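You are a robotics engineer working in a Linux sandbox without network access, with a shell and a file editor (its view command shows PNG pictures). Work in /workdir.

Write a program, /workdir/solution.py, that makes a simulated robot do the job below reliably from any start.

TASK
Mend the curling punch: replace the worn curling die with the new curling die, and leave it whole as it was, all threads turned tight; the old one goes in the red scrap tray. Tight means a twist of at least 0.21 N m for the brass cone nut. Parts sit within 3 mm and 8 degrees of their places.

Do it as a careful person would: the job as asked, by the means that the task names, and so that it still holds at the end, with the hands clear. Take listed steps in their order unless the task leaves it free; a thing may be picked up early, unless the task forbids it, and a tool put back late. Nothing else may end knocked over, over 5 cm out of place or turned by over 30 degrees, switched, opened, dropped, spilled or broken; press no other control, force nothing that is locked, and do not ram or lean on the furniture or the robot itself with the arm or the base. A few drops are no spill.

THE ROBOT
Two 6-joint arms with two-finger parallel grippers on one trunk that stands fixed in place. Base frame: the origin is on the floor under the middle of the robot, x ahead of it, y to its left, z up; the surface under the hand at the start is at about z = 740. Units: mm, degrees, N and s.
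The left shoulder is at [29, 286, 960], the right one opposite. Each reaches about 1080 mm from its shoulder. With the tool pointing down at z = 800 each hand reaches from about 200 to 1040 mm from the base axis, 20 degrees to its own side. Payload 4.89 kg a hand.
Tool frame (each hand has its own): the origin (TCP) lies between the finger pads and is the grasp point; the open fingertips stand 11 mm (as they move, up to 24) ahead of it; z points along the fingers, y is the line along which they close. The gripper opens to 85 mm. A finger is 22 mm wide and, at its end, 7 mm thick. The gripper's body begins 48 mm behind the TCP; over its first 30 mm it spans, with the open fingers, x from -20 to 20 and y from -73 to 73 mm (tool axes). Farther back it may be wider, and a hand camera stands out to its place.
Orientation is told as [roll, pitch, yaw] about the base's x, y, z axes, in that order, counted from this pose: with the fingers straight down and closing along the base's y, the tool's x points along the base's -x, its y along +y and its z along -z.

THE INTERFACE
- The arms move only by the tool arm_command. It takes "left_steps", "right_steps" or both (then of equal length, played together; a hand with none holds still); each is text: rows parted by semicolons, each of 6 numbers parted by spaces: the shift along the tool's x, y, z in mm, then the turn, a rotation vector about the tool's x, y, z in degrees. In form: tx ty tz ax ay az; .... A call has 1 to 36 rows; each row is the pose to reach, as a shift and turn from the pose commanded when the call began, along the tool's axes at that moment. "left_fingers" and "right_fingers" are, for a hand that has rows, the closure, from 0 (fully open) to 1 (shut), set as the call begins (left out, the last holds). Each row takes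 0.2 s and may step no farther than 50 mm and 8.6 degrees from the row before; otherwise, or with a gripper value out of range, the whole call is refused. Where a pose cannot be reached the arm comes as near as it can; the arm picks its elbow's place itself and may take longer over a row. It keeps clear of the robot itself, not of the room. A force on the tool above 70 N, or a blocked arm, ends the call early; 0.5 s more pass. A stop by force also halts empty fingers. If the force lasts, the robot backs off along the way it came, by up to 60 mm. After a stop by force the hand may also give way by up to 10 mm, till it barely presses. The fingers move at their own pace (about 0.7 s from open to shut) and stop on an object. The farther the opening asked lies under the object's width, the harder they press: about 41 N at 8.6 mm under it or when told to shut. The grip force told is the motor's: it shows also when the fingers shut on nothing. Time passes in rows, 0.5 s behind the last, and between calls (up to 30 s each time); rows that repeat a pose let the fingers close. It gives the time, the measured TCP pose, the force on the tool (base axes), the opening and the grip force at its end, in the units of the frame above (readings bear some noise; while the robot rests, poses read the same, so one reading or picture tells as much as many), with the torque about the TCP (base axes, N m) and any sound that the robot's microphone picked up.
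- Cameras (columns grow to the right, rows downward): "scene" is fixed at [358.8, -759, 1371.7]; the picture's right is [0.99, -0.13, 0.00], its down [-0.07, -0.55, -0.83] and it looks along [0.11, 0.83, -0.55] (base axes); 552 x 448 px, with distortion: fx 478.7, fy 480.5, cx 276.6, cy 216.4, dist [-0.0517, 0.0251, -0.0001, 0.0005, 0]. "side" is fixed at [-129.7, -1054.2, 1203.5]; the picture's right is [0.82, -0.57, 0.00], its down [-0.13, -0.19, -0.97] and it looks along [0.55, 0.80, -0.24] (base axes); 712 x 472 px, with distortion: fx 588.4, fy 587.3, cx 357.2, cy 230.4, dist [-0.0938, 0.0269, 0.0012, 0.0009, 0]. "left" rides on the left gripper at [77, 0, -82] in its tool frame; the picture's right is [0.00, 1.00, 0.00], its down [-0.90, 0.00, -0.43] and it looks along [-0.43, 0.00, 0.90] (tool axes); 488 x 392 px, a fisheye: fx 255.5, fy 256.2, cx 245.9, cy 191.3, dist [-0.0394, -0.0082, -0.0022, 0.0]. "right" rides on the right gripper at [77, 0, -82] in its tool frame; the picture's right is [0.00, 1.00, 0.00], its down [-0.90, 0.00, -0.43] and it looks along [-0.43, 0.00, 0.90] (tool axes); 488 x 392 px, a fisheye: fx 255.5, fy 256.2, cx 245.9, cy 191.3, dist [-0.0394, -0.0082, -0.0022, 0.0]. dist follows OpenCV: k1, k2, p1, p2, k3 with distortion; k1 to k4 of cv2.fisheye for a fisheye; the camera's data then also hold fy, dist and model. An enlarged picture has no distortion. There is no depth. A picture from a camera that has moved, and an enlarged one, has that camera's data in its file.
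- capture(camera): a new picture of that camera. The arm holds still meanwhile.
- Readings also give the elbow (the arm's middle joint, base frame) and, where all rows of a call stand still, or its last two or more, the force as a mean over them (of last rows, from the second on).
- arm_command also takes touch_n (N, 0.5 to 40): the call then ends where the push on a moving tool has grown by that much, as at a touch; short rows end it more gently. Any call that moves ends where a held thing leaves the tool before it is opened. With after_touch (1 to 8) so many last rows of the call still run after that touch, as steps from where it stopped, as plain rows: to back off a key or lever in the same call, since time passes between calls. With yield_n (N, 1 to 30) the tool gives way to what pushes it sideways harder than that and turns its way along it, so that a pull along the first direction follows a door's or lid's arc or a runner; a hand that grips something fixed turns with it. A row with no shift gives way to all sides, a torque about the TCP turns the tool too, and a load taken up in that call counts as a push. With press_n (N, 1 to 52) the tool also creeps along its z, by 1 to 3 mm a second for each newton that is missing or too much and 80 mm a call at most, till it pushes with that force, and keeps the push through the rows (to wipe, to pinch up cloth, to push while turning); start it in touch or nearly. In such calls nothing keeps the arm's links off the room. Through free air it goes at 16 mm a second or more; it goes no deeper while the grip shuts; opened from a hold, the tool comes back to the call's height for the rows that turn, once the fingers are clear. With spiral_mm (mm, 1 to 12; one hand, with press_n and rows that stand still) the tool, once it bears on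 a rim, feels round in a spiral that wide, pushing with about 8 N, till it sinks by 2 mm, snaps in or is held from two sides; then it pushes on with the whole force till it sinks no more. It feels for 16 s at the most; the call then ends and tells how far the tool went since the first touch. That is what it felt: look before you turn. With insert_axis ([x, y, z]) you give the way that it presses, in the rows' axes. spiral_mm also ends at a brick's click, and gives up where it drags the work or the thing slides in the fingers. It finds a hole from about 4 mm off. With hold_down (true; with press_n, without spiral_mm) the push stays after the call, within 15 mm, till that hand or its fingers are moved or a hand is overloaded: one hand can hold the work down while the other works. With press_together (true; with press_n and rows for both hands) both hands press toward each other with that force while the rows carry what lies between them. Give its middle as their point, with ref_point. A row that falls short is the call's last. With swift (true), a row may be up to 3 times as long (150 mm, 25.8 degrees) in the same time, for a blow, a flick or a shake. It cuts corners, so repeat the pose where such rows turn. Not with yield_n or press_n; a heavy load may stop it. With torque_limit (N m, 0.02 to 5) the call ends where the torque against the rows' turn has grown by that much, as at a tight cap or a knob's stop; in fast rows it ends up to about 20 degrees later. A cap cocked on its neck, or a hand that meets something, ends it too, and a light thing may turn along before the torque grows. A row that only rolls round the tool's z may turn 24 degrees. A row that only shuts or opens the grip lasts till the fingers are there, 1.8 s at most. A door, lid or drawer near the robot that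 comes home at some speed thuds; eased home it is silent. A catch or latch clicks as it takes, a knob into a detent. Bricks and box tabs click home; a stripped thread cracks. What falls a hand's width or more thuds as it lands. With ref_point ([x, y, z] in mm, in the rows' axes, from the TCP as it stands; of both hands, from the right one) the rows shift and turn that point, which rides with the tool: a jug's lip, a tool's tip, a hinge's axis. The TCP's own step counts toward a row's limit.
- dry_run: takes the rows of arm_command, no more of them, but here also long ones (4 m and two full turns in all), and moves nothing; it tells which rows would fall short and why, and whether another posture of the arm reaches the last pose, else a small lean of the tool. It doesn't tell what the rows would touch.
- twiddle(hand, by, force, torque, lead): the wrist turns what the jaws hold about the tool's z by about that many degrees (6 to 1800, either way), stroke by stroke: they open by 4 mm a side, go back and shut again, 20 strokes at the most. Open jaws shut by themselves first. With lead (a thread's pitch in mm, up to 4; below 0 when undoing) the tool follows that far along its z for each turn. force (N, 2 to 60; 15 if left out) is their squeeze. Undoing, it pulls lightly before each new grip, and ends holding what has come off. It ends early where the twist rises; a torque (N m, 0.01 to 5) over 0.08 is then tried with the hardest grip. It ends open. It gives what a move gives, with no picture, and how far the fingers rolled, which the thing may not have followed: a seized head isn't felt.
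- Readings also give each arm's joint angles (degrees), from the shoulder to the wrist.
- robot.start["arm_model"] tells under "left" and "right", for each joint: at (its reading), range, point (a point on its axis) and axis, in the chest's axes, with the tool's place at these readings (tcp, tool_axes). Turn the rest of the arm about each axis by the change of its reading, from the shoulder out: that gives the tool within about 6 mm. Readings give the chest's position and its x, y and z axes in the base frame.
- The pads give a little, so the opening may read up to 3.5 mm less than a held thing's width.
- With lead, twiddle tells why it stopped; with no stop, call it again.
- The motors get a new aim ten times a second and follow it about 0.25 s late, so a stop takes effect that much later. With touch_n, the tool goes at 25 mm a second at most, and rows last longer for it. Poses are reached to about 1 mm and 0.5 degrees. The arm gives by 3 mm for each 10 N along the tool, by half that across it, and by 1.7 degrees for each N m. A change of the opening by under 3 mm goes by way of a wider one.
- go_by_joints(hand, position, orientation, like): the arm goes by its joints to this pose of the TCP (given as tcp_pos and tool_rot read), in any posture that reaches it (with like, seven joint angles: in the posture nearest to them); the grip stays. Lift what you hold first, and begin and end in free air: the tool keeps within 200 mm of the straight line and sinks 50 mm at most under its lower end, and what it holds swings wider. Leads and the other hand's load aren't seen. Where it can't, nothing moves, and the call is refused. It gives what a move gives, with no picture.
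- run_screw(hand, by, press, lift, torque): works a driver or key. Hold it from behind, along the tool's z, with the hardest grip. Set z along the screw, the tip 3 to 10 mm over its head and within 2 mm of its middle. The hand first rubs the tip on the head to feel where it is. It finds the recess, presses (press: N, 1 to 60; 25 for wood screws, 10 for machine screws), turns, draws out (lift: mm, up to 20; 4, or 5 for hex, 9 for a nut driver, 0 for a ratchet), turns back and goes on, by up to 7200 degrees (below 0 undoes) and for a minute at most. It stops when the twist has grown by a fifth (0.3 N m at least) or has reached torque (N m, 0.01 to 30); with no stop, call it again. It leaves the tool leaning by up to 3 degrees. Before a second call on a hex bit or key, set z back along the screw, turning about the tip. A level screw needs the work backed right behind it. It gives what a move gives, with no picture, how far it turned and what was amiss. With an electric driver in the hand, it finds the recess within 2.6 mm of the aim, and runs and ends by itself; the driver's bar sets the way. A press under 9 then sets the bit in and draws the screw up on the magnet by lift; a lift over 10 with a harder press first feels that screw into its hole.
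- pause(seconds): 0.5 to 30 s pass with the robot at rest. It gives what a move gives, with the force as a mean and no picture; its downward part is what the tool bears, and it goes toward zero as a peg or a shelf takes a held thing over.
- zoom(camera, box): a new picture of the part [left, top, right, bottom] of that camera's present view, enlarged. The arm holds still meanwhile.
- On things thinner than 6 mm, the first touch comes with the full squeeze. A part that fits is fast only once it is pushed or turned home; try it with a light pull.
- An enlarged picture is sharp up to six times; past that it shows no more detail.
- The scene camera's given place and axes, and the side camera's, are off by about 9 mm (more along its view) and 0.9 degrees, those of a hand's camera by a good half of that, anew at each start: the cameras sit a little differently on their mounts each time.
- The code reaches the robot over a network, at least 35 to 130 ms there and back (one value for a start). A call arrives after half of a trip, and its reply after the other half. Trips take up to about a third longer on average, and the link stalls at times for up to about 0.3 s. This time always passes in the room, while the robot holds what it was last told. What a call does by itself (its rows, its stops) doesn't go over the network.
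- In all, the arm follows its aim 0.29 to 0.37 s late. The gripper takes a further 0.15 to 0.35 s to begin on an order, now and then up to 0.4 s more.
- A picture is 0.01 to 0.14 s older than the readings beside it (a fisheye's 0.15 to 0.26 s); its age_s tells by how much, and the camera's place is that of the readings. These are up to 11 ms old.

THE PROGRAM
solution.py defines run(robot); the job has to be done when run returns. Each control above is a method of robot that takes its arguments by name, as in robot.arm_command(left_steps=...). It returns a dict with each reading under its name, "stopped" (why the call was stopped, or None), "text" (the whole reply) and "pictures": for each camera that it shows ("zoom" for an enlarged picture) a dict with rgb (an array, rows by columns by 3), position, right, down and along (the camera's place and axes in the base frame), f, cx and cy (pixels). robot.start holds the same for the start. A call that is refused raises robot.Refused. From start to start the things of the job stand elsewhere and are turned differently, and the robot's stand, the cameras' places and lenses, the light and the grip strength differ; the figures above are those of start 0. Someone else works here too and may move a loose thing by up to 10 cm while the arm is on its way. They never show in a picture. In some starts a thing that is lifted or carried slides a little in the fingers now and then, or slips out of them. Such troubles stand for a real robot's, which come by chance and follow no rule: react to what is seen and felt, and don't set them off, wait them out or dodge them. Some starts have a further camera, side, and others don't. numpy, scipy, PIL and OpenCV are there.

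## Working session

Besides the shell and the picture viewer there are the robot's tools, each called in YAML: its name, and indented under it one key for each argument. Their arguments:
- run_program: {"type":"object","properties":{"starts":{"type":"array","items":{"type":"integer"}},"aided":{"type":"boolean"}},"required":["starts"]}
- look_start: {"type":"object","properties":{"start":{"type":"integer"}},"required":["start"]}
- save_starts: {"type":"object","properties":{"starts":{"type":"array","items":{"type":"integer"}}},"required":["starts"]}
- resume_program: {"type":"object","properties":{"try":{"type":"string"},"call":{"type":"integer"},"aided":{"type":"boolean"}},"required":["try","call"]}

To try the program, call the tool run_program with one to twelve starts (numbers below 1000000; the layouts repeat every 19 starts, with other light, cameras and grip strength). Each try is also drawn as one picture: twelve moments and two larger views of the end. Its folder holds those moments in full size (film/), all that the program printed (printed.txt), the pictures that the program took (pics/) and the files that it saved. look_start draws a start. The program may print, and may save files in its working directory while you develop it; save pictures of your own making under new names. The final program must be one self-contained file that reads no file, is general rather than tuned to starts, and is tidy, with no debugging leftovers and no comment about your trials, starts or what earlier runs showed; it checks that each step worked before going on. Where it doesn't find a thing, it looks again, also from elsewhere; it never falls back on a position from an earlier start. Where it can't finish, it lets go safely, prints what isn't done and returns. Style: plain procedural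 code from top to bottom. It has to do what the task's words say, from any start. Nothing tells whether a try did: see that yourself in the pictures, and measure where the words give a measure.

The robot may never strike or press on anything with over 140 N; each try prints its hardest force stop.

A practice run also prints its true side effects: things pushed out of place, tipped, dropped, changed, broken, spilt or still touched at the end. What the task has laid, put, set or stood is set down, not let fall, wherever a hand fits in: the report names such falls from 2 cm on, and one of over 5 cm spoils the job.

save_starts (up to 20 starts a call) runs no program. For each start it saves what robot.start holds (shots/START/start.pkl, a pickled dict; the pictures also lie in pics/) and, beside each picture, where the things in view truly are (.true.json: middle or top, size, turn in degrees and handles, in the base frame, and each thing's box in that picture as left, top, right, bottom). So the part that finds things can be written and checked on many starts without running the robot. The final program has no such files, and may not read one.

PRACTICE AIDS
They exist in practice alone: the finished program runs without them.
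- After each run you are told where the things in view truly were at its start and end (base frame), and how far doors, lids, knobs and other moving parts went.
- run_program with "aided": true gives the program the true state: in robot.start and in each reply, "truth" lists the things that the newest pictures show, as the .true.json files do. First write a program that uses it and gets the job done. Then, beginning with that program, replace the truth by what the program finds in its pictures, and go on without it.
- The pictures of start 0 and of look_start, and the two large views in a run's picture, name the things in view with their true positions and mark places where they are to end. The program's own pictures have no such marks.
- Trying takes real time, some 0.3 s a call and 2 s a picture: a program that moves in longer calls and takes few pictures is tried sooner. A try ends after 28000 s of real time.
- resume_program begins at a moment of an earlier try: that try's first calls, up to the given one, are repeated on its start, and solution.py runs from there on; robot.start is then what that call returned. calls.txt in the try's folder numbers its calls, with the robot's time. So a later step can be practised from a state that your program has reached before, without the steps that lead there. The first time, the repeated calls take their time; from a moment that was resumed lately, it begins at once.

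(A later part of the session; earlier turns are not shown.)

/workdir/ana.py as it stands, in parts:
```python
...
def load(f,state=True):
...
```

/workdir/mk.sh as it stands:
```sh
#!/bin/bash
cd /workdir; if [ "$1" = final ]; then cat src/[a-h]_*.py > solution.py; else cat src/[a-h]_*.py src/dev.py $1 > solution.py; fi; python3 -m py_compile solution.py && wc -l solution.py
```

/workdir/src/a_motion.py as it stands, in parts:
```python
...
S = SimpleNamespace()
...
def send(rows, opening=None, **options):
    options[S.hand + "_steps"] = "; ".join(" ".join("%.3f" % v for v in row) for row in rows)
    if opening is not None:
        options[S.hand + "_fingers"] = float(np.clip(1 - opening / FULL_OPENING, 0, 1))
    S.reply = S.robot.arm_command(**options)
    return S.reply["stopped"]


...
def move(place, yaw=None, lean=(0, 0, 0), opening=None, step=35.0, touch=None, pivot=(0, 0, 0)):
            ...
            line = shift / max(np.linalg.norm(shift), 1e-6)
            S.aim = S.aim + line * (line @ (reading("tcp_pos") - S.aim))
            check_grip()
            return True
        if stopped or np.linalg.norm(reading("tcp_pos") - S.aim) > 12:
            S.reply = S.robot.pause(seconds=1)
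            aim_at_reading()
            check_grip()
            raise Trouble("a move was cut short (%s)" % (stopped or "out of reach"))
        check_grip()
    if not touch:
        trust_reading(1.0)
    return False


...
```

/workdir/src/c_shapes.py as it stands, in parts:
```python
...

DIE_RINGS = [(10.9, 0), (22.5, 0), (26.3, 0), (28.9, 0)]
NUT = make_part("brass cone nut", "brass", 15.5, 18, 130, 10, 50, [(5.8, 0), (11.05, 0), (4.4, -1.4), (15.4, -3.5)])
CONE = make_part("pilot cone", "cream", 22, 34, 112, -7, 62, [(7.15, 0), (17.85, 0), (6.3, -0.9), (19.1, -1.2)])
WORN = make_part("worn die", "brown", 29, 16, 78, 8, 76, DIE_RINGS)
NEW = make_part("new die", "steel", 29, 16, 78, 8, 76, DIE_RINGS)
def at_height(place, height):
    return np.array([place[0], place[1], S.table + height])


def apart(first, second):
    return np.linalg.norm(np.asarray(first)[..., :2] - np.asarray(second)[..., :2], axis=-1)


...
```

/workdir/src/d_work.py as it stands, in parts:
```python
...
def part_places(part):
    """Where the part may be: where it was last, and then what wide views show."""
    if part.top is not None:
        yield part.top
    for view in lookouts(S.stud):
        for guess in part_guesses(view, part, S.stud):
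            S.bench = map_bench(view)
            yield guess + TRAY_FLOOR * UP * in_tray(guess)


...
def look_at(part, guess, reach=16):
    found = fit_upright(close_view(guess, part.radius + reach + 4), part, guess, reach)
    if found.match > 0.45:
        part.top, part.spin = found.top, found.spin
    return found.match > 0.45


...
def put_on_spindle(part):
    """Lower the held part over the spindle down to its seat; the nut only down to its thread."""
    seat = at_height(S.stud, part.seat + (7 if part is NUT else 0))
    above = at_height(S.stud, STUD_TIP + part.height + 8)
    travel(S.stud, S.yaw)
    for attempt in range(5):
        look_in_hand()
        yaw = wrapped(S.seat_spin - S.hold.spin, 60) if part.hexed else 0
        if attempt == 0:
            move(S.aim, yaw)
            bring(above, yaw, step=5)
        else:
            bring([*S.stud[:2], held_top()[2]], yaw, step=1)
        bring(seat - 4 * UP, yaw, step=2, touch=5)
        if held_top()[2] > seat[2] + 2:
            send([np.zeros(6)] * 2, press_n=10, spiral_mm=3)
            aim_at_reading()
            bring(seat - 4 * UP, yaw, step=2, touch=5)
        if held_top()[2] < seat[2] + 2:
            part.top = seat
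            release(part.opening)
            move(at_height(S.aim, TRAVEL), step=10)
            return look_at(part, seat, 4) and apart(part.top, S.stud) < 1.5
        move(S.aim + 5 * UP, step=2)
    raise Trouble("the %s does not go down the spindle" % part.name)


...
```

```bash
cd /workdir && cat src/dev.py src/x_tip.py ana.py show.py t10.py; ls runs shots | head -80
```

```text
# ---- development harness
import pickle as _pk, time as _tm, builtins as _bi, sys as _sys, traceback as _tb
def _short(ts):
    return ' | '.join('%s %d %d %d y%d t%d' % (t['name'][:5], *t['centre'], t['yaw'], t['tilt']) for t in ts or [] if 'centre' in t and ('cone' in t['name'] or 'die' in t['name'] or 'tray' in t['name']))
class _Proxy:
    def __init__(s, robot):
        s._r = robot; s.start = robot.start; s.Refused = robot.Refused; s.truth = robot.start.get('truth'); s.n = 0
        s.f = open('log.txt', 'w'); s.t0 = _tm.time()
        _pk.dump(dict(robot.start), open('start.pkl', 'wb'))
    def __getattr__(s, name):
        def call(**kw):
            r = getattr(s._r, name)(**kw); s.n += 1
            fr = _sys._getframe(1); names = []
            while fr and len(names) < 6:
                if fr.f_code.co_name not in ('send', 'call', 'run', '<module>', '<listcomp>', '<genexpr>') and not fr.f_code.co_name.startswith('_'): names.append(fr.f_code.co_name)
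                fr = fr.f_back
            h = getattr(S, 'hand', 'left') or 'left'
            if r.get('truth') and r.get('pictures'): s.truth = r['truth']
            who = '<'.join(names[:4])
            if name in ('zoom', 'capture'):
                pic = list(r['pictures'].values())[0]
                st = {k: v for k, v in S.__dict__.items() if k in ('mount', 'stud', 'table', 'tray', 'seat_spin')}
                _pk.dump(dict(pic=pic, who=names, reply={k: v for k, v in S.reply.items() if k not in ('pictures', 'truth')}, truth=r.get('truth'), hand=h, camera=kw['camera'], mount=getattr(S, 'mount', None), state=st, held=S.held and S.held.name), open('v%03d.pkl' % s.n, 'wb'))
                s.f.write('#%d %s %s %s\n' % (s.n, name, who, _short(r.get('truth'))))
            elif name == 'dry_run': s.f.write('#%d dry %s %s\n' % (s.n, who, {k: v for k, v in r.items() if k not in ('truth', 'pictures')}))
            elif name != 'pause' or r.get('stopped') or 'sound' in r['text']:
                extra = [l for l in r['text'].split('\n') if not l.startswith(('left_', 'right_', 'chest', 'clock', 'left joints', 'right joints'))]
                s.f.write('#%d %s t=%s p=%s r=%s F=%s T=%s w=%s g=%s %s\n' % (s.n, who, r.get('clock'), r.get(h + '_tcp_pos'), r.get(h + '_tool_rot'), r.get(h + '_ft_force'), r.get(h + '_ft_torque'), r.get(h + '_grip_width'), r.get(h + '_gripper_force'), ' '.join(extra).replace('the force on the tool changed by as much as was asked', 'TOUCH').split('; the commanded')[0][:200]))
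            s.f.flush()
            return r
        return call
def log(*a):
    np.set_printoptions(precision=2, suppress=True, linewidth=200)
    _bi.print('   >>', *a, file=S.robot.f, flush=True)
def _fmt(r):
    if isinstance(r, SimpleNamespace): return ' '.join('%s=%s' % (k, _fmt(np.degrees(v[:2, 2]) if k == 'axes' else v)) for k, v in r.__dict__.items() if k != 'part')
    if isinstance(r, (list, tuple)): return '[' + ', '.join(_fmt(x) for x in r) + ']'
    if isinstance(r, (float, np.floating)): return '%.2f' % r
    if isinstance(r, np.ndarray): return str(np.round(r, 2).tolist())
    return str(r)
def _wrap(name, after=None):
    f = globals().get(name)
    if f is None: return
    def _w(*a, **k):
        r = f(*a, **k); log(name, *[x.name for x in a if hasattr(x, 'name')], _fmt(r), after() if after else ''); return r
    _w.__name__ = name
    globals()[name] = _w
for _n in 'fit_upright fit_held fit_lying find_tray part_guesses punch_guesses clear_yaw nut_height nut_holds bare_spots'.split(): _wrap(_n)
_wrap('measure_stud', lambda: _fmt([S.stud, S.mount])); _wrap('measure_seat', lambda: _fmt(S.seat_spin))
_run = run
def run(robot):
    try: _run(_Proxy(robot))
    except Exception: _tb.print_exc(file=_sys.stdout)
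    print('robot time', S.reply.get('clock'), 'real %.0f' % (_tm.time() - S.robot.t0))

def _pics(part, spot, h):
    move([*S.aim[:2], S.aim[2] + 45], lean=turn_between(tool_axes(S.yaw), S.axes))
    y = S.yaw
    for yaw, z in ((y, 85), (0, 85), (-70, 85), (-130, 172), (0, 390)):
        move(at_height(spot, z), yaw)
        close_view(at_height(spot, h), part.radius + 25) if z < 300 else wide_view()
    move(at_height(spot, 85), y)
def _run(robot):
    S.robot, S.reply, S.rested = robot, robot.start, None
    S.hand, S.held, S.tray, S.table, S.mount = None, None, None, 740.0, np.zeros(6)
    NEW.top = None
    find_punch(); take_nut_off(); take_cone_off()
    for part in (NEW, CONE, NUT):
        survey(); pick(part)
        pts = S.bench.points; sc = np.minimum(S.bench.room, 100) * (pts[..., 1] > S.stud[1] + 100) * (pts[..., 0] > 300) - 0.1 * apart(pts, S.stud)
        spot = peaks(pts, sc, 0, 60)[0]; yaw = 90
        log('spot', spot)
        travel(spot, yaw); look_in_hand(); set_down(spot, 0, part.opening)
        for y in (-180, -135, -90, -45, 0, 45, 90, 135):
            within_reach([(at_height(spot, 60), tool_axes(45)), (at_height(spot, 60), tool_axes(y / 2 + 22)), (at_height(spot, 60), tool_axes(y))] + [(at_height(spot, 25), tool_axes(y, tilt_lean(y, t))) for t in (-35, 10, 55)])
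        hs = [part.height / 2, part.radius]
        for k in range(4):
            quarter_turn(part, spot, hs, TILTS)
            hs = hs[::-1]
            if k < 2: _pics(part, spot, hs[0])
        _pics(part, spot, hs[0]); part.top = at_height(spot, part.height)
import pickle,glob,sys,os,re
import numpy as np
for f in sorted(glob.glob('/workdir/src/[a-h]_*.py')): exec(compile(open(f).read(),f,'exec'))
np.set_printoptions(precision=2,suppress=True,linewidth=180)
S.mount=np.zeros(6); S.table=740.
def log(*a): pass
_st={}
def start_of(f):
    n=int(re.search(r'start(\d+)',f).group(1)); d=os.path.dirname(f)
    p=d+'/start.pkl' if os.path.exists(d+'/start.pkl') else '/workdir/shots/%d/start.pkl'%n
    if p not in _st: _st[p]=pickle.load(open(p,'rb'))
    return _st[p]
def load(f,state=True):
    d=pickle.load(open(f,'rb')); S.robot=SimpleNamespace(start=start_of(f))
    if isinstance(d,tuple):
        S.hand='left'; p,R=d[2]
        S.reply={'left_tcp_pos':p,'left_tool_rot':Rotation.from_matrix(R@FINGERS_DOWN.T).as_euler('xyz',degrees=True)}
        v=as_view(d[0],True); v.truth={t['name']:t for t in d[3] or []}
    else:
        S.reply=d['reply']; S.hand=d['hand']; v=as_view(d['pic'],d.get('camera',d['hand'])==d['hand']); v.truth={t['name']:t for t in d['truth'] or []}; v.who=d['who']; v.mount=d['mount']; v.reply=d['reply']
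        if state and d.get('state'): S.__dict__.update(d['state'])
    v.file=f
    return v
def save(ims,out,cols=4):
    ims=[np.clip(i,0,255).astype(np.uint8) for i in ims]; ims=[np.dstack([i]*3) if i.ndim==2 else i for i in ims]
    h=max(i.shape[0] for i in ims); w=max(i.shape[1] for i in ims); rows=(len(ims)+cols-1)//cols
    W=np.zeros((h*rows,w*cols,3),np.uint8)
    for k,i in enumerate(ims): W[h*(k//cols):h*(k//cols)+i.shape[0],w*(k%cols):w*(k%cols)+i.shape[1]]=i
    cv2.imwrite(out,W[...,::-1])
def draw(v,edges,col=(255,0,255),im=None):
    im=v.rgb.copy() if im is None else im
    for u in project(v,edges[:,0] if edges.ndim==3 else edges): cv2.circle(im,(int(round(u[0])),int(round(u[1]))),1,col,-1)
    return im
from ana import *
d=sys.argv[1]; ims=[]
fs=[f'{d}/v{int(n):03d}.pkl' for n in sys.argv[3:]] if len(sys.argv)>3 else sorted(glob.glob(d+'/v*.pkl'))
cols=int(sys.argv[2]); w=min(488,1950//cols)
for f in fs:
    x=pickle.load(open(f,'rb')); i=np.array(x['pic']['rgb']); i=cv2.resize(i,(w,w*i.shape[0]//i.shape[1]),interpolation=cv2.INTER_AREA)
    cv2.putText(i,f[-7:-4]+' '+' '.join(x['who'][1:3])[:26],(3,12),0,0.4,(255,255,0),1); ims.append(i)
save(ims,'pics/m.png',cols)
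from ana import *
N={'brass cone nut':NUT,'nylon pilot cone':CONE,'new curling die':NEW,'worn curling die':WORN}
np.set_printoptions(precision=1,suppress=True)
st=pickle.load(open('shots/2/start.pkl','rb'))
for h in ('left','right'):
    m=st['arm_model'][h]; print(h,{k:np.array(m[k]).round(1).tolist() for k in ('at','range','point','axis','tcp')})
np.set_printoptions(precision=2,suppress=True)
for d in sys.argv[1:]:
  for f in sorted(glob.glob(d+'/v*.pkl')):
    v=load(f)
    if 'look_at' in v.who:
        for name,t in v.truth.items():
            if name in N and t['tilt']<3:
                p=N[name]; top=np.array(t['centre'])+[0,0,p.height/2]; u=project(v,top)
                if np.abs(u-244).max()<50 and not (on_punch(top)):
                    r=fit_upright(v,p,top,4); n=len(p.rings)//40; R0=np.linalg.norm(p.rings[::40,0,:2],axis=1); H0=p.rings[::40,0,2]
                    x=fit_edges(v,lambda x:placed(np.concatenate([circle(x[2+i],H0[i]) for i in range(n)]),r.top+[*x[:2],0]),[0,0,*R0],[.5,.5]+[.5]*n)
                    print(f[5:],p.name[:5],'h%d'%(v.tool[0][2]-top[2]),(r.top-top)[:2],x[2:],'%.2f'%r.match)
runs:
002_start7
003_start7
004_start7
005_start7
006_start7
007_start7
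008_start7
009_start7
010_start7
011_start7
012_start10
012_start11
012_start13
012_start4
013_start0
013_start1
013_start2
013_start3
014_start1
014_start2

shots:
0
1
10
11
12
13
14
15
16
17
18
2
3
4
5
6
7
8
9
```

View /workdir/start0/pics/000_scene.png

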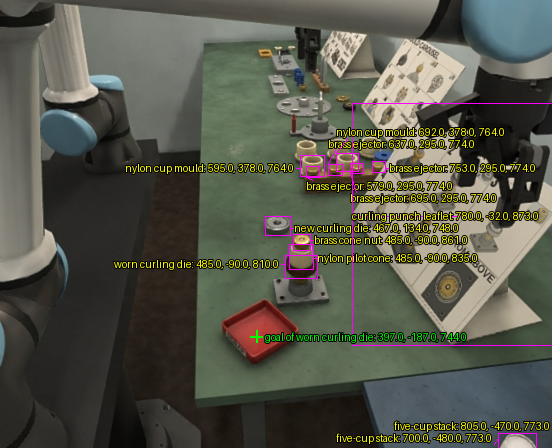

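```bash
cd /workdir && ls runs/013_start0 | tr '\n' ' ' | head -c 1500; echo; python3 show.py runs/013_start0 4 98 101 109 116; ls runs/014_start2 | tr '\n' ' '; nproc
```

```text
calls.txt film film.png log.txt pics printed.txt solution.py start.pkl v006.pkl v009.pkl v012.pkl v015.pkl v018.pkl v021.pkl v025.pkl v028.pkl v031.pkl v095.pkl v098.pkl v101.pkl v108.pkl v109.pkl v116.pkl v120.pkl v123.pkl v130.pkl v131.pkl v138.pkl v142.pkl v145.pkl v148.pkl v156.pkl v159.pkl v162.pkl v165.pkl v168.pkl v171.pkl v174.pkl v177.pkl v180.pkl v183.pkl v186.pkl v189.pkl v192.pkl 
calls.txt film film.png log.txt pics printed.txt solution.py start.pkl v006.pkl v009.pkl v012.pkl v015.pkl v018.pkl v021.pkl v024.pkl v027.pkl v030.pkl v033.pkl v094.pkl v095.pkl v102.pkl v106.pkl v109.pkl v116.pkl v117.pkl v124.pkl v128.pkl v131.pkl v134.pkl v137.pkl v144.pkl v168.pkl v171.pkl v174.pkl v177.pkl v180.pkl v192.pkl v195.pkl v198.pkl v201.pkl v204.pkl v223.pkl v226.pkl v229.pkl v232.pkl v235.pkl v240.pkl v243.pkl v246.pkl v250.pkl v253.pkl v256.pkl v259.pkl v266.pkl 2
```

View /workdir/pics/m.png

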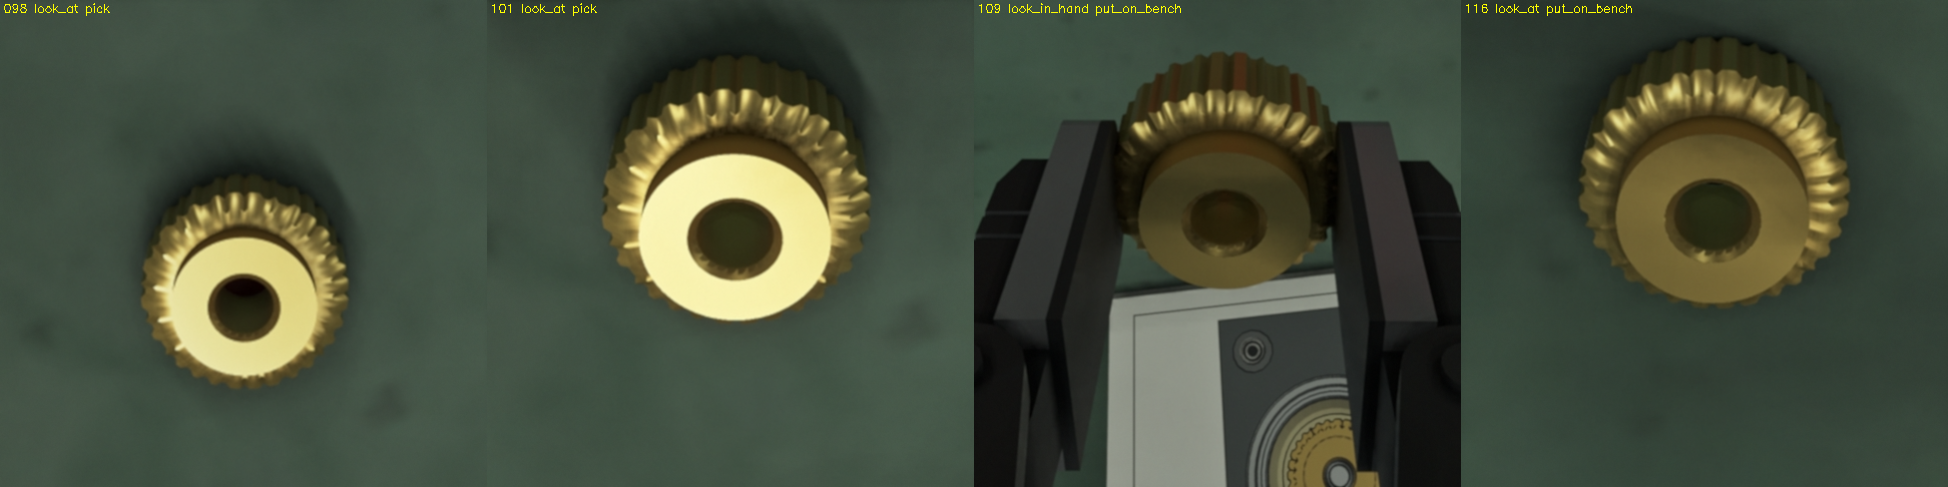

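```bash
cd /workdir && grep -n -i -E "left the tool|thud|Stopped" runs/013_start0/log.txt | cut -c1-330; sed -n '/^#8[6-9] /,/^#96 /p' runs/013_start0/log.txt | cut -c1-260 | tail -16
```

```text
95:#90 move<travel<put_on_bench<carry t=189.8 p=[485.4, -5.9, 912.6] r=[0.1, 0.0, 16.8] F=[0.7, 0.3, 0.7] T=[0.01, -0.01, 0.02] w=0.1 g=28.7 heard: thud stopped in row 20 (right hand): the held thing left the tool; the commanded pose is now the measured one
119:#112 move<bring<set_down<put_on_bench t=226.6 p=[552.9, -205.1, 770.4] r=[0.2, 1.8, 0.0] F=[0.3, -0.1, 0.7] T=[0.01, -0.04, 0.0] w=30.2 g=41.3 stopped in row 8 (right hand): the force on the tool changed by as much as was asked; the commanded pose now lies on the row's line, as far along as the tool got
143:#134 move<bring<set_down<put_on_bench t=265.8 p=[485.5, 26.2, 767.6] r=[0.2, 0.4, -45.0] F=[0.1, 0.1, -0.6] T=[-0.03, -0.03, 0.01] w=44.1 g=40.0 stopped in row 8 (right hand): the force on the tool changed by as much as was asked; the commanded pose now lies on the row's line, as far along as the tool got
161:#152 move<lift<pick<carry t=298.0 p=[484.5, -89.7, 886.7] r=[-0.2, 0.3, -0.1] F=[-0.6, -0.2, 0.2] T=[0.13, 0.04, 0.03] w=7.9 g=40.6 stopped in row 17 (right hand): the force on the tool changed by as much as was asked; the commanded pose now lies on the row's line, as far along as the tool got
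#86 roll<unscrew_nut<take_nut_off t=177.8 p=[484.9, -89.8, 886.8] r=[0.1, -0.1, 173.0] F=[-1.2, -0.1, 0.1] T=[-0.03, 0.01, 0.0] w=30.7 g=40.7 
#87 nut_holds<unscrew_nut<take_nut_off t=179.8 p=[485.1, -89.1, 889.7] r=[0.1, -0.2, 172.9] F=[-0.8, -1.0, -1.4] T=[-0.02, 0.0, 0.0] w=30.7 g=40.1 
#88 nut_holds<unscrew_nut<take_nut_off t=181.1 p=[484.8, -89.4, 887.5] r=[0.1, -0.2, 172.9] F=[-0.2, -1.7, -0.2] T=[-0.02, 0.01, 0.01] w=30.7 g=40.8 
   >> nut_holds False 
#89 move<unscrew_nut<take_nut_off t=184.5 p=[484.6, -90.3, 912.9] r=[0.0, -0.1, 172.9] F=[-0.4, -0.9, -0.3] T=[-0.02, 0.01, 0.01] w=30.7 g=41.1 
   >> bare_spots brass cone nut [[484.99, 26.24, 740.51], [424.99, 26.24, 740.51], [544.99, 26.24, 740.51], [552.99, -205.76, 740.51]] 
   >> clear_yaw [-45.00, 0.00] 
#90 move<travel<put_on_bench<carry t=189.8 p=[485.4, -5.9, 912.6] r=[0.1, 0.0, 16.8] F=[0.7, 0.3, 0.7] T=[0.01, -0.01, 0.02] w=0.1 g=28.7 heard: thud stopped in row 20 (right hand): the held thing left the tool; the commanded pose is now the measured one
#92 set_opening<release<carry<take_nut_off t=193.6 p=[485.4, -6.0, 912.6] r=[0.1, 0.0, 16.8] F=[0.1, 0.4, 0.1] T=[0.02, 0.03, -0.01] w=50.0 g=0.0 
#93 move<travel<lookouts<part_places t=196.2 p=[483.9, -89.0, 1130.9] r=[0.0, 0.1, -0.1] F=[0.0, -1.5, -0.3] T=[0.01, 0.01, -0.01] w=50.0 g=0.1 
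#95 capture wide_view<lookouts<part_places<pick new c 467 134 748 y66 t0 | nylon 485 -90 835 y-90 t0 | brass 462 29 749 y49 t180 | worn  485 -90 810 y-90 t0 | red s 397 -187 751 y-59 t0
   >> part_guesses brass cone nut [[456.99, 22.24, 758.51]] 
   >> clear_yaw [60.00, 0.00] 
#96 move<travel<pick<carry t=200.6 p=[457.6, 20.8, 914.0] r=[0.2, 0.1, 60.2] F=[0.1, -0.5, 0.6] T=[-0.04, 0.0, -0.03] w=50.0 g=0.1 
```

```bash
cd /workdir && grep -E "^#[0-9]+ zoom" runs/013_start2/log.txt | cut -c1-70 | tail -24; python3 - <<'E'
import pickle,glob
for f in sorted(glob.glob('runs/014_start2/v*.pkl')):
    d=pickle.load(open(f,'rb')); print(f[-7:-4],d['who'][:4],d.get('held'))
E
```

```text
#122 zoom close_view<look_at<put_on_bench<carry new c 313 177 748 y102
#129 zoom close_view<look_at<scrap_worn_die new c 313 177 748 y102 t0 
#132 zoom close_view<look_at<pick<carry new c 313 177 748 y102 t0 | ny
#142 zoom close_view<look_in_hand<put_in_tray<carry new c 313 177 748 
#149 zoom close_view<look_at<put_in_tray<carry new c 313 177 748 y102 
#153 zoom close_view<measure_seat<fit_new_die new c 313 177 748 y102 t
#159 zoom close_view<look_at<pick<carry new c 313 177 748 y102 t0 | ny
#162 zoom close_view<look_at<pick<carry new c 313 177 748 y102 t0 | ny
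#169 zoom close_view<look_in_hand<put_on_spindle<carry new c 383 60 89
#175 zoom close_view<look_in_hand<put_on_spindle<carry new c 383 61 82
#183 zoom close_view<look_at<put_on_spindle<carry new c 385 60 810 y89
#189 zoom close_view<look_at<pick<carry new c 385 60 810 y89 t0 | nylo
#192 zoom close_view<look_at<pick<carry new c 385 60 810 y89 t0 | nylo
#199 zoom close_view<look_in_hand<put_on_spindle<carry new c 385 60 81
#205 zoom close_view<look_in_hand<put_on_spindle<carry new c 385 60 81
#213 zoom close_view<look_at<put_on_spindle<carry new c 385 60 810 y89
#219 zoom close_view<look_at<pick<carry new c 385 60 810 y89 t0 | nylo
#222 zoom close_view<look_at<pick<carry new c 385 60 810 y89 t0 | nylo
#229 zoom close_view<look_in_hand<put_on_spindle<carry new c 385 60 81
#235 zoom close_view<look_in_hand<put_on_spindle<carry new c 385 60 81
#243 zoom close_view<look_at<put_on_spindle<carry new c 385 60 810 y89
#247 zoom close_view<nut_height<screw_nut_home<fit_nut new c 385 60 81
#291 zoom close_view<nut_height<screw_nut_home<fit_nut new c 385 60 81
#310 zoom close_view<nut_height<screw_nut_home<fit_nut new c 385 60 81
006 ['wide_view', 'find_punch'] None
009 ['close_view', 'measure_stud', 'find_punch'] None
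012 ['close_view', 'measure_stud', 'find_punch'] None
015 ['close_view', 'measure_stud', 'find_punch'] None
018 ['close_view', 'measure_stud', 'find_punch'] None
021 ['close_view', 'measure_stud', 'find_punch'] None
024 ['close_view', 'measure_stud', 'find_punch'] None
027 ['close_view', 'measure_stud', 'find_punch'] None
030 ['close_view', 'measure_stud', 'find_punch'] None
033 ['wide_view', 'lookouts', 'survey', 'take_nut_off'] None
094 ['wide_view', 'put_on_bench', 'carry', 'take_nut_off'] brass cone nut
095 ['close_view', 'look_in_hand', 'put_on_bench', 'carry'] brass cone nut
102 ['close_view', 'look_at', 'put_on_bench', 'carry'] None
106 ['wide_view', 'lookouts', 'survey', 'take_cone_off'] None
109 ['close_view', 'look_at', 'pick', 'carry'] None
116 ['wide_view', 'put_on_bench', 'carry', 'take_cone_off'] pilot cone
117 ['close_view', 'look_in_hand', 'put_on_bench', 'carry'] pilot cone
124 ['close_view', 'look_at', 'put_on_bench', 'carry'] None
128 ['wide_view', 'lookouts', 'survey'] None
131 ['wide_view', 'lookouts', 'part_places', 'pick'] None
134 ['close_view', 'look_at', 'pick'] None
137 ['close_view', 'look_at', 'pick'] None
144 ['close_view', 'look_in_hand'] new die
168 ['close_view'] None
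171 ['close_view'] None
174 ['close_view'] None
177 ['close_view'] None
180 ['wide_view'] None
192 ['close_view'] None
195 ['close_view'] None
198 ['close_view'] None
201 ['close_view'] None
204 ['wide_view'] None
223 ['close_view'] None
226 ['close_view'] None
229 ['close_view'] None
232 ['close_view'] None
235 ['wide_view'] None
240 ['wide_view', 'lookouts', 'survey'] None
243 ['close_view', 'look_at', 'pick'] None
246 ['close_view', 'look_at', 'pick'] None
250 ['wide_view', 'lookouts', 'part_places', 'pick'] None
253 ['close_view', 'look_at', 'pick'] None
256 ['close_view', 'look_at', 'pick'] None
259 ['close_view', 'look_at', 'pick'] None
266 ['close_view', 'look_in_hand'] pilot cone
```

```bash
cd /workdir && python3 show.py runs/014_start2 4 95 102 117 124 168 171 174 192 195 144 137 259
```

```text
(no output)
```

View /workdir/pics/m.png

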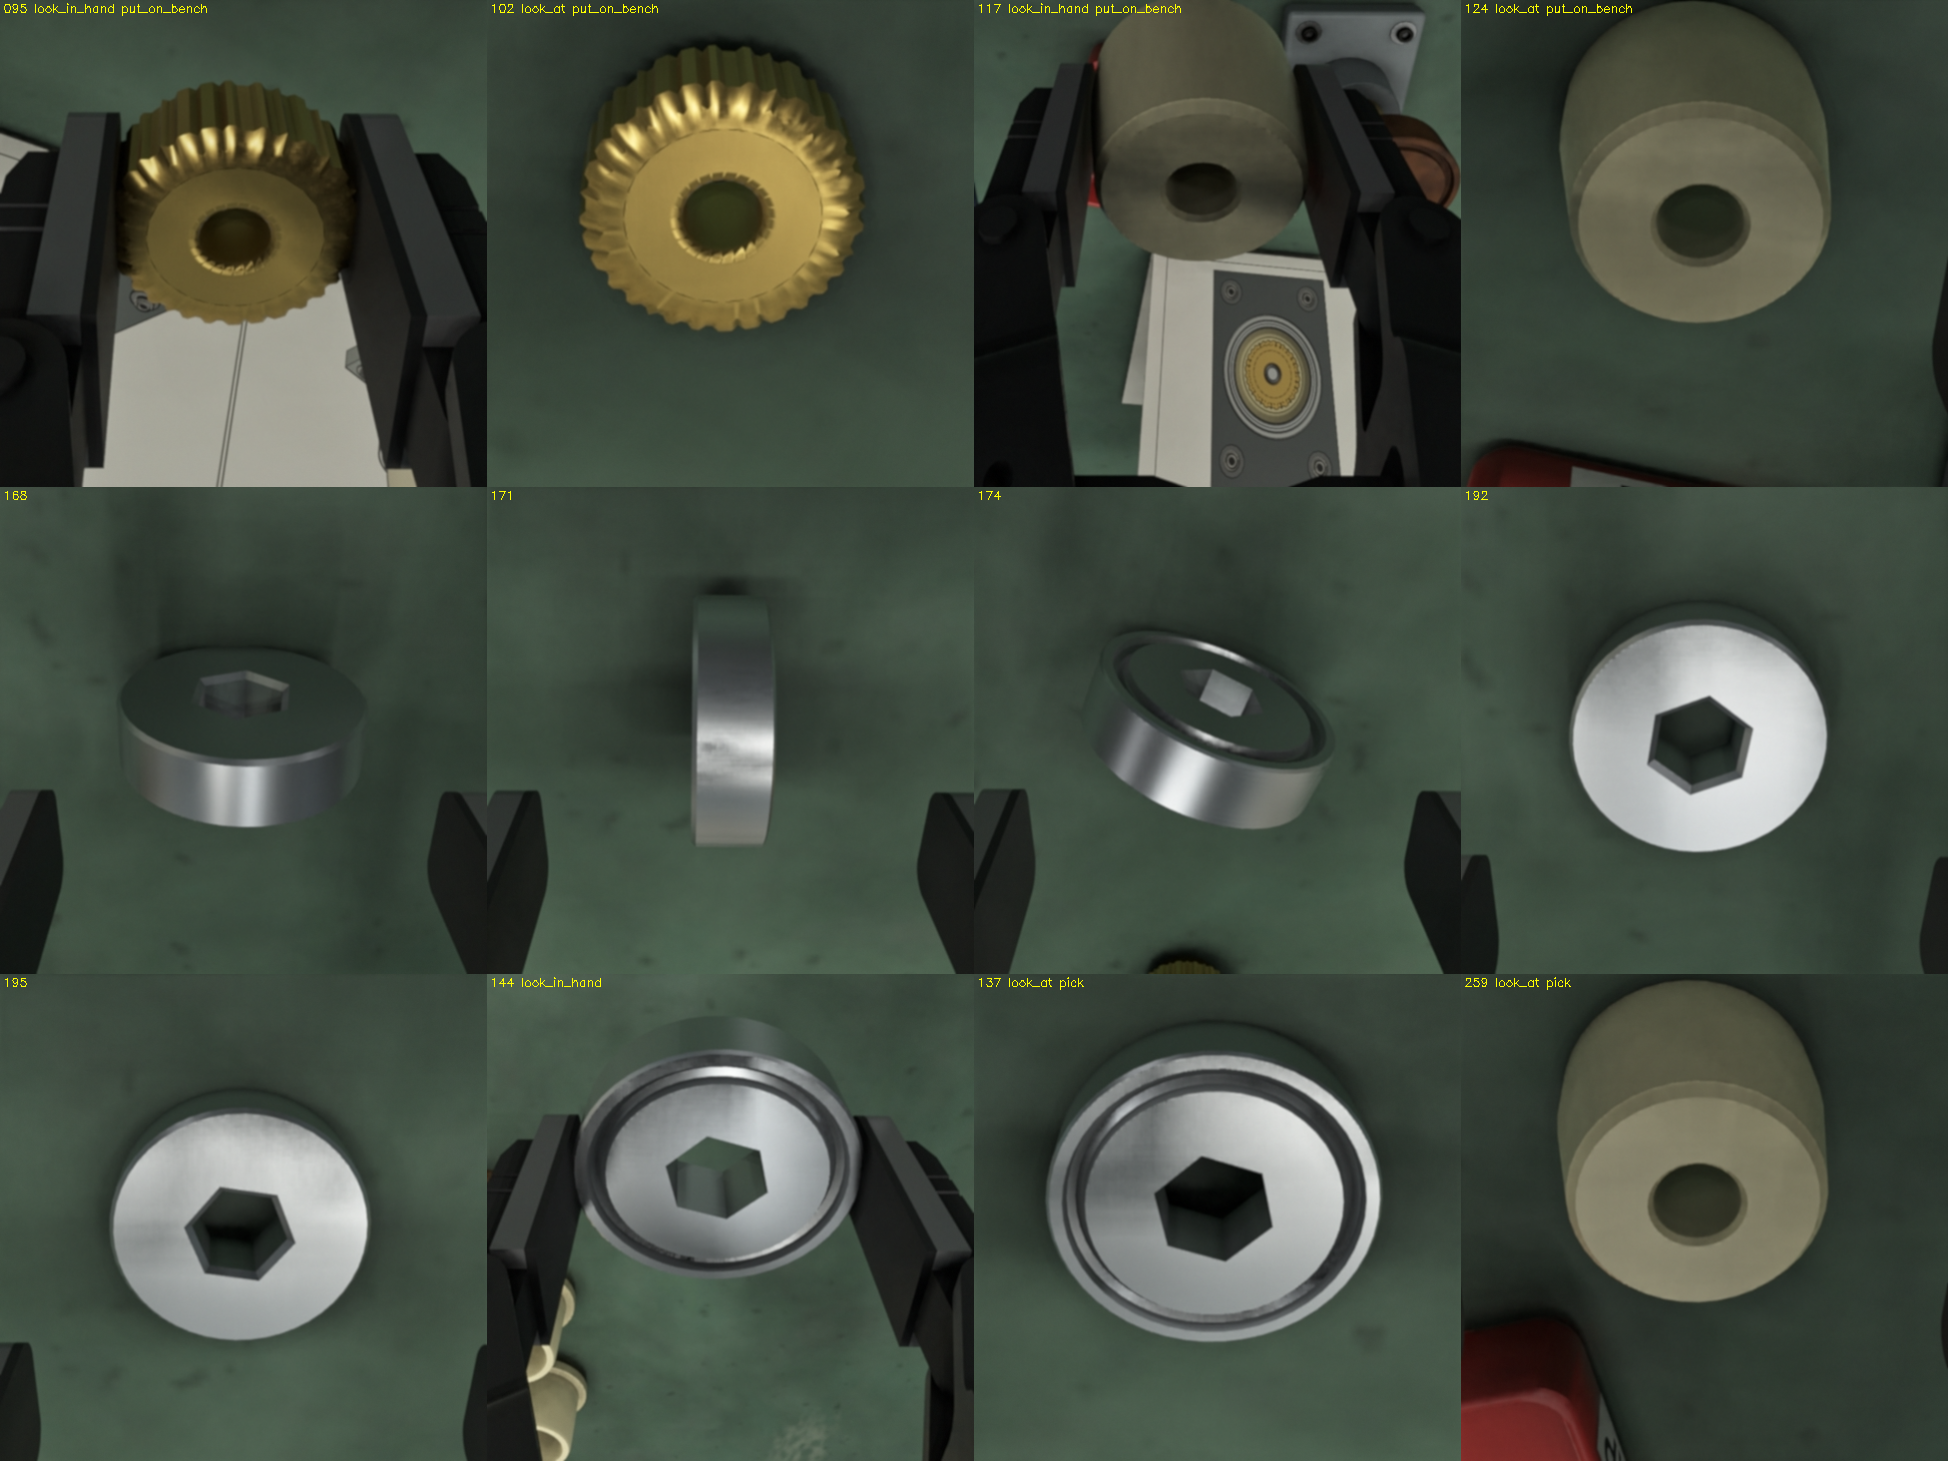

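```bash
cd /workdir && python3 - <<'E'
import pickle,glob
for n in (168,192,223,137):
    d=pickle.load(open('runs/014_start2/v%03d.pkl'%n,'rb'))
    print(n,d['reply']['left_tool_rot'],[t for t in d['truth'] if 'new' in t['name']])
E
cat runs/013_start0/printed.txt | tail -20; grep -c . runs/014_start2/log.txt; grep -E "quarter_turn" runs/014_start2/log.txt | cut -c1-200 | head -16
```

```text
168 [-0.1, -0.3, 90.2] [{'name': 'new curling die', 'centre': [384.0, 292.0, 769.0], 'size': [58.0, 58.0, 16.0], 'yaw': 180.0, 'tilt': 90, 'foot_top_z': [736.0, 802.0]}]
192 [-0.1, 0.0, 90.2] [{'name': 'new curling die', 'centre': [385.0, 292.0, 748.0], 'size': [58.0, 58.0, 16.0], 'yaw': 172.0, 'tilt': 180, 'foot_top_z': [740.0, 756.0]}]
223 [0.2, 0.0, 89.9] [{'name': 'new curling die', 'centre': [385.0, 292.0, 748.0], 'size': [58.0, 58.0, 16.0], 'yaw': -173.0, 'tilt': 0, 'foot_top_z': [740.0, 756.0]}]
137 [-0.2, 0.0, 0.0] [{'name': 'new curling die', 'centre': [313.0, 177.0, 748.0], 'size': [58.0, 58.0, 16.0], 'yaw': 102.0, 'tilt': 0, 'foot_top_z': [740.0, 756.0]}]
Stopped: the worn die was not found or could not be gripped. Not done: scrap_worn_die, fit_new_die, fit_cone, fit_nut, survey.
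robot time 352.1 real 375
282
#158 move<quarter_turn t=266.6 p=[385.6, 288.2, 772.8] r=[0.0, -34.9, 90.1] F=[0.1, 0.3, 0.3] T=[0.0, 0.02, 0.0] w=76.4 g=0.0 
#159 move<quarter_turn t=268.4 p=[385.3, 289.0, 764.6] r=[0.0, -34.8, 90.1] F=[-0.3, 0.3, -0.4] T=[0.02, -0.02, 0.0] w=76.4 g=0.1 
#160 set_opening<grip<quarter_turn t=270.6 p=[385.1, 288.8, 764.7] r=[0.1, -34.8, 90.0] F=[-0.4, 0.7, 0.7] T=[-0.1, -0.03, 0.01] w=58.0 g=33.9 
#161 move<quarter_turn t=273.0 p=[384.5, 288.8, 793.0] r=[0.1, -34.8, 90.0] F=[-0.5, 0.0, -2.8] T=[-0.02, 0.01, 0.0] w=58.0 g=34.2 
#162 move<quarter_turn t=276.3 p=[386.1, 308.3, 779.2] r=[0.1, 54.7, 90.1] F=[0.4, 0.3, -3.1] T=[0.04, 0.01, -0.01] w=58.0 g=35.0 
#163 move<quarter_turn t=278.6 p=[385.3, 308.6, 771.5] r=[0.2, 54.7, 90.1] F=[0.3, 0.2, -3.5] T=[0.04, -0.02, 0.01] w=58.0 g=34.7 stopped in row 8 (left hand): TOUCH
#164 set_opening<release<quarter_turn t=279.9 p=[385.7, 308.8, 771.6] r=[-0.1, 54.9, 89.8] F=[0.1, 0.4, -0.2] T=[0.0, 0.0, -0.01] w=68.4 g=0.1 
#182 move<quarter_turn t=308.9 p=[385.0, 277.3, 785.9] r=[-0.2, -35.0, 90.0] F=[-0.4, 0.5, 0.6] T=[-0.05, -0.01, -0.02] w=68.4 g=0.1 
#183 move<quarter_turn t=310.7 p=[385.1, 277.1, 777.2] r=[-0.2, -35.0, 90.0] F=[-0.1, -0.8, 0.1] T=[0.03, -0.01, 0.0] w=68.4 g=0.2 
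#184 set_opening<grip<quarter_turn t=312.9 p=[385.1, 277.1, 777.2] r=[-0.3, -35.0, 90.0] F=[-0.1, 0.3, 0.0] T=[-0.01, -0.02, 0.02] w=57.7 g=35.2 
#185 move<quarter_turn t=314.6 p=[384.8, 277.8, 784.1] r=[-0.3, -34.9, 90.0] F=[-0.1, 0.4, -2.9] T=[-0.04, -0.02, 0.01] w=57.7 g=34.9 
#186 move<quarter_turn t=317.9 p=[385.1, 300.5, 791.4] r=[0.1, 54.7, 90.0] F=[-0.2, -0.3, -2.6] T=[0.03, 0.01, 0.01] w=57.7 g=34.7 
#187 move<quarter_turn t=322.7 p=[384.8, 300.5, 763.6] r=[0.2, 54.7, 90.0] F=[0.7, 0.1, -3.3] T=[0.02, 0.0, 0.0] w=57.7 g=34.7 stopped in row 21 (left hand): TOUCH
#188 set_opening<release<quarter_turn t=324.0 p=[384.8, 300.5, 763.6] r=[-0.2, 55.1, 89.7] F=[0.4, -0.1, -1.6] T=[0.03, 0.0, -0.02] w=68.2 g=0.1 
#206 move<quarter_turn t=353.8 p=[384.7, 288.7, 771.6] r=[-0.2, -35.1, 90.1] F=[-0.6, -0.3, 0.4] T=[-0.04, -0.01, 0.02] w=68.2 g=0.0 
#207 move<quarter_turn t=355.4 p=[384.6, 288.9, 764.1] r=[-0.2, -35.1, 90.1] F=[-0.3, 0.3, 0.2] T=[0.01, 0.0, 0.0] w=68.2 g=0.0 
```

```bash
cd /workdir && git init -q 2>/dev/null; python3 - <<'E'
import re
p='src/c_shapes.py'; s=open(p).read()
s=s.replace("DIE_RINGS = [(10.9, 0), (22.5, 0), (26.3, 0), (28.9, 0)]","DIE_RINGS = [(10.9, 0), (22.28, 0), (26.15, 0), (28.5, 0)]")
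s=s.replace("[(5.8, 0), (11.05, 0), (4.4, -1.4), (15.4, -3.5)]","[(5.7, 0), (11.05, 0), (4.5, -1.4), (15.45, -3.5)]")
s=s.replace("[(7.15, 0), (17.85, 0), (6.3, -0.9), (19.1, -1.2)]","[(7.1, 0), (17.53, 0), (6.32, -0.9), (18.9, -1.2)]")
open(p,'w').write(s)
p='src/a_motion.py'; s=open(p).read()
s=s.replace("""    return S.reply["stopped"]
""","""    return S.reply["stopped"] or ("out of reach" if "out of reach" in S.reply["text"] else None)
""")
s=s.replace("""(stopped or "out of reach"))""","""(stopped or "the arm fell short"))""")
open(p,'w').write(s)
p='src/d_work.py'; s=open(p).read()
s=s.replace("apart(part.top, S.stud) < 1.5","apart(part.top, S.stud) < 2.5")
s=s.replace("found.match > 0.45","found.match > 0.4")
s=s.replace("""    if part.top is not None:
        yield part.top
    for view""","""    if part.top is not None:
        yield part.top
    elif part is not NEW:
        yield at_height(S.stud, part.seat)
    for view""")
open(p,'w').write(s)
E
grep -h "out of reach" runs/*/log.txt | cut -c150-420 | head -5; ./mk.sh
```

```text
ched as far as the arm can: row 9 (row 9: joint 6 at its end (1 is at the shoulder); short by 7.0 mm and 6.0 degrees)
 as far as the arm can: row 10 (row 10: joint 6 at its end (1 is at the shoulder); short by 4.0 mm and 3.0 degrees)
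 reach, approached as far as the arm can: row 9 (row 9: the arm would meet the robot's body; short by 2.0 mm and 7.0 degrees)
ch, approached as far as the arm can: row 3 (row 3: the arm would meet the robot's body; short by 4.0 mm and 0.0 degrees)
1041 solution.py
```

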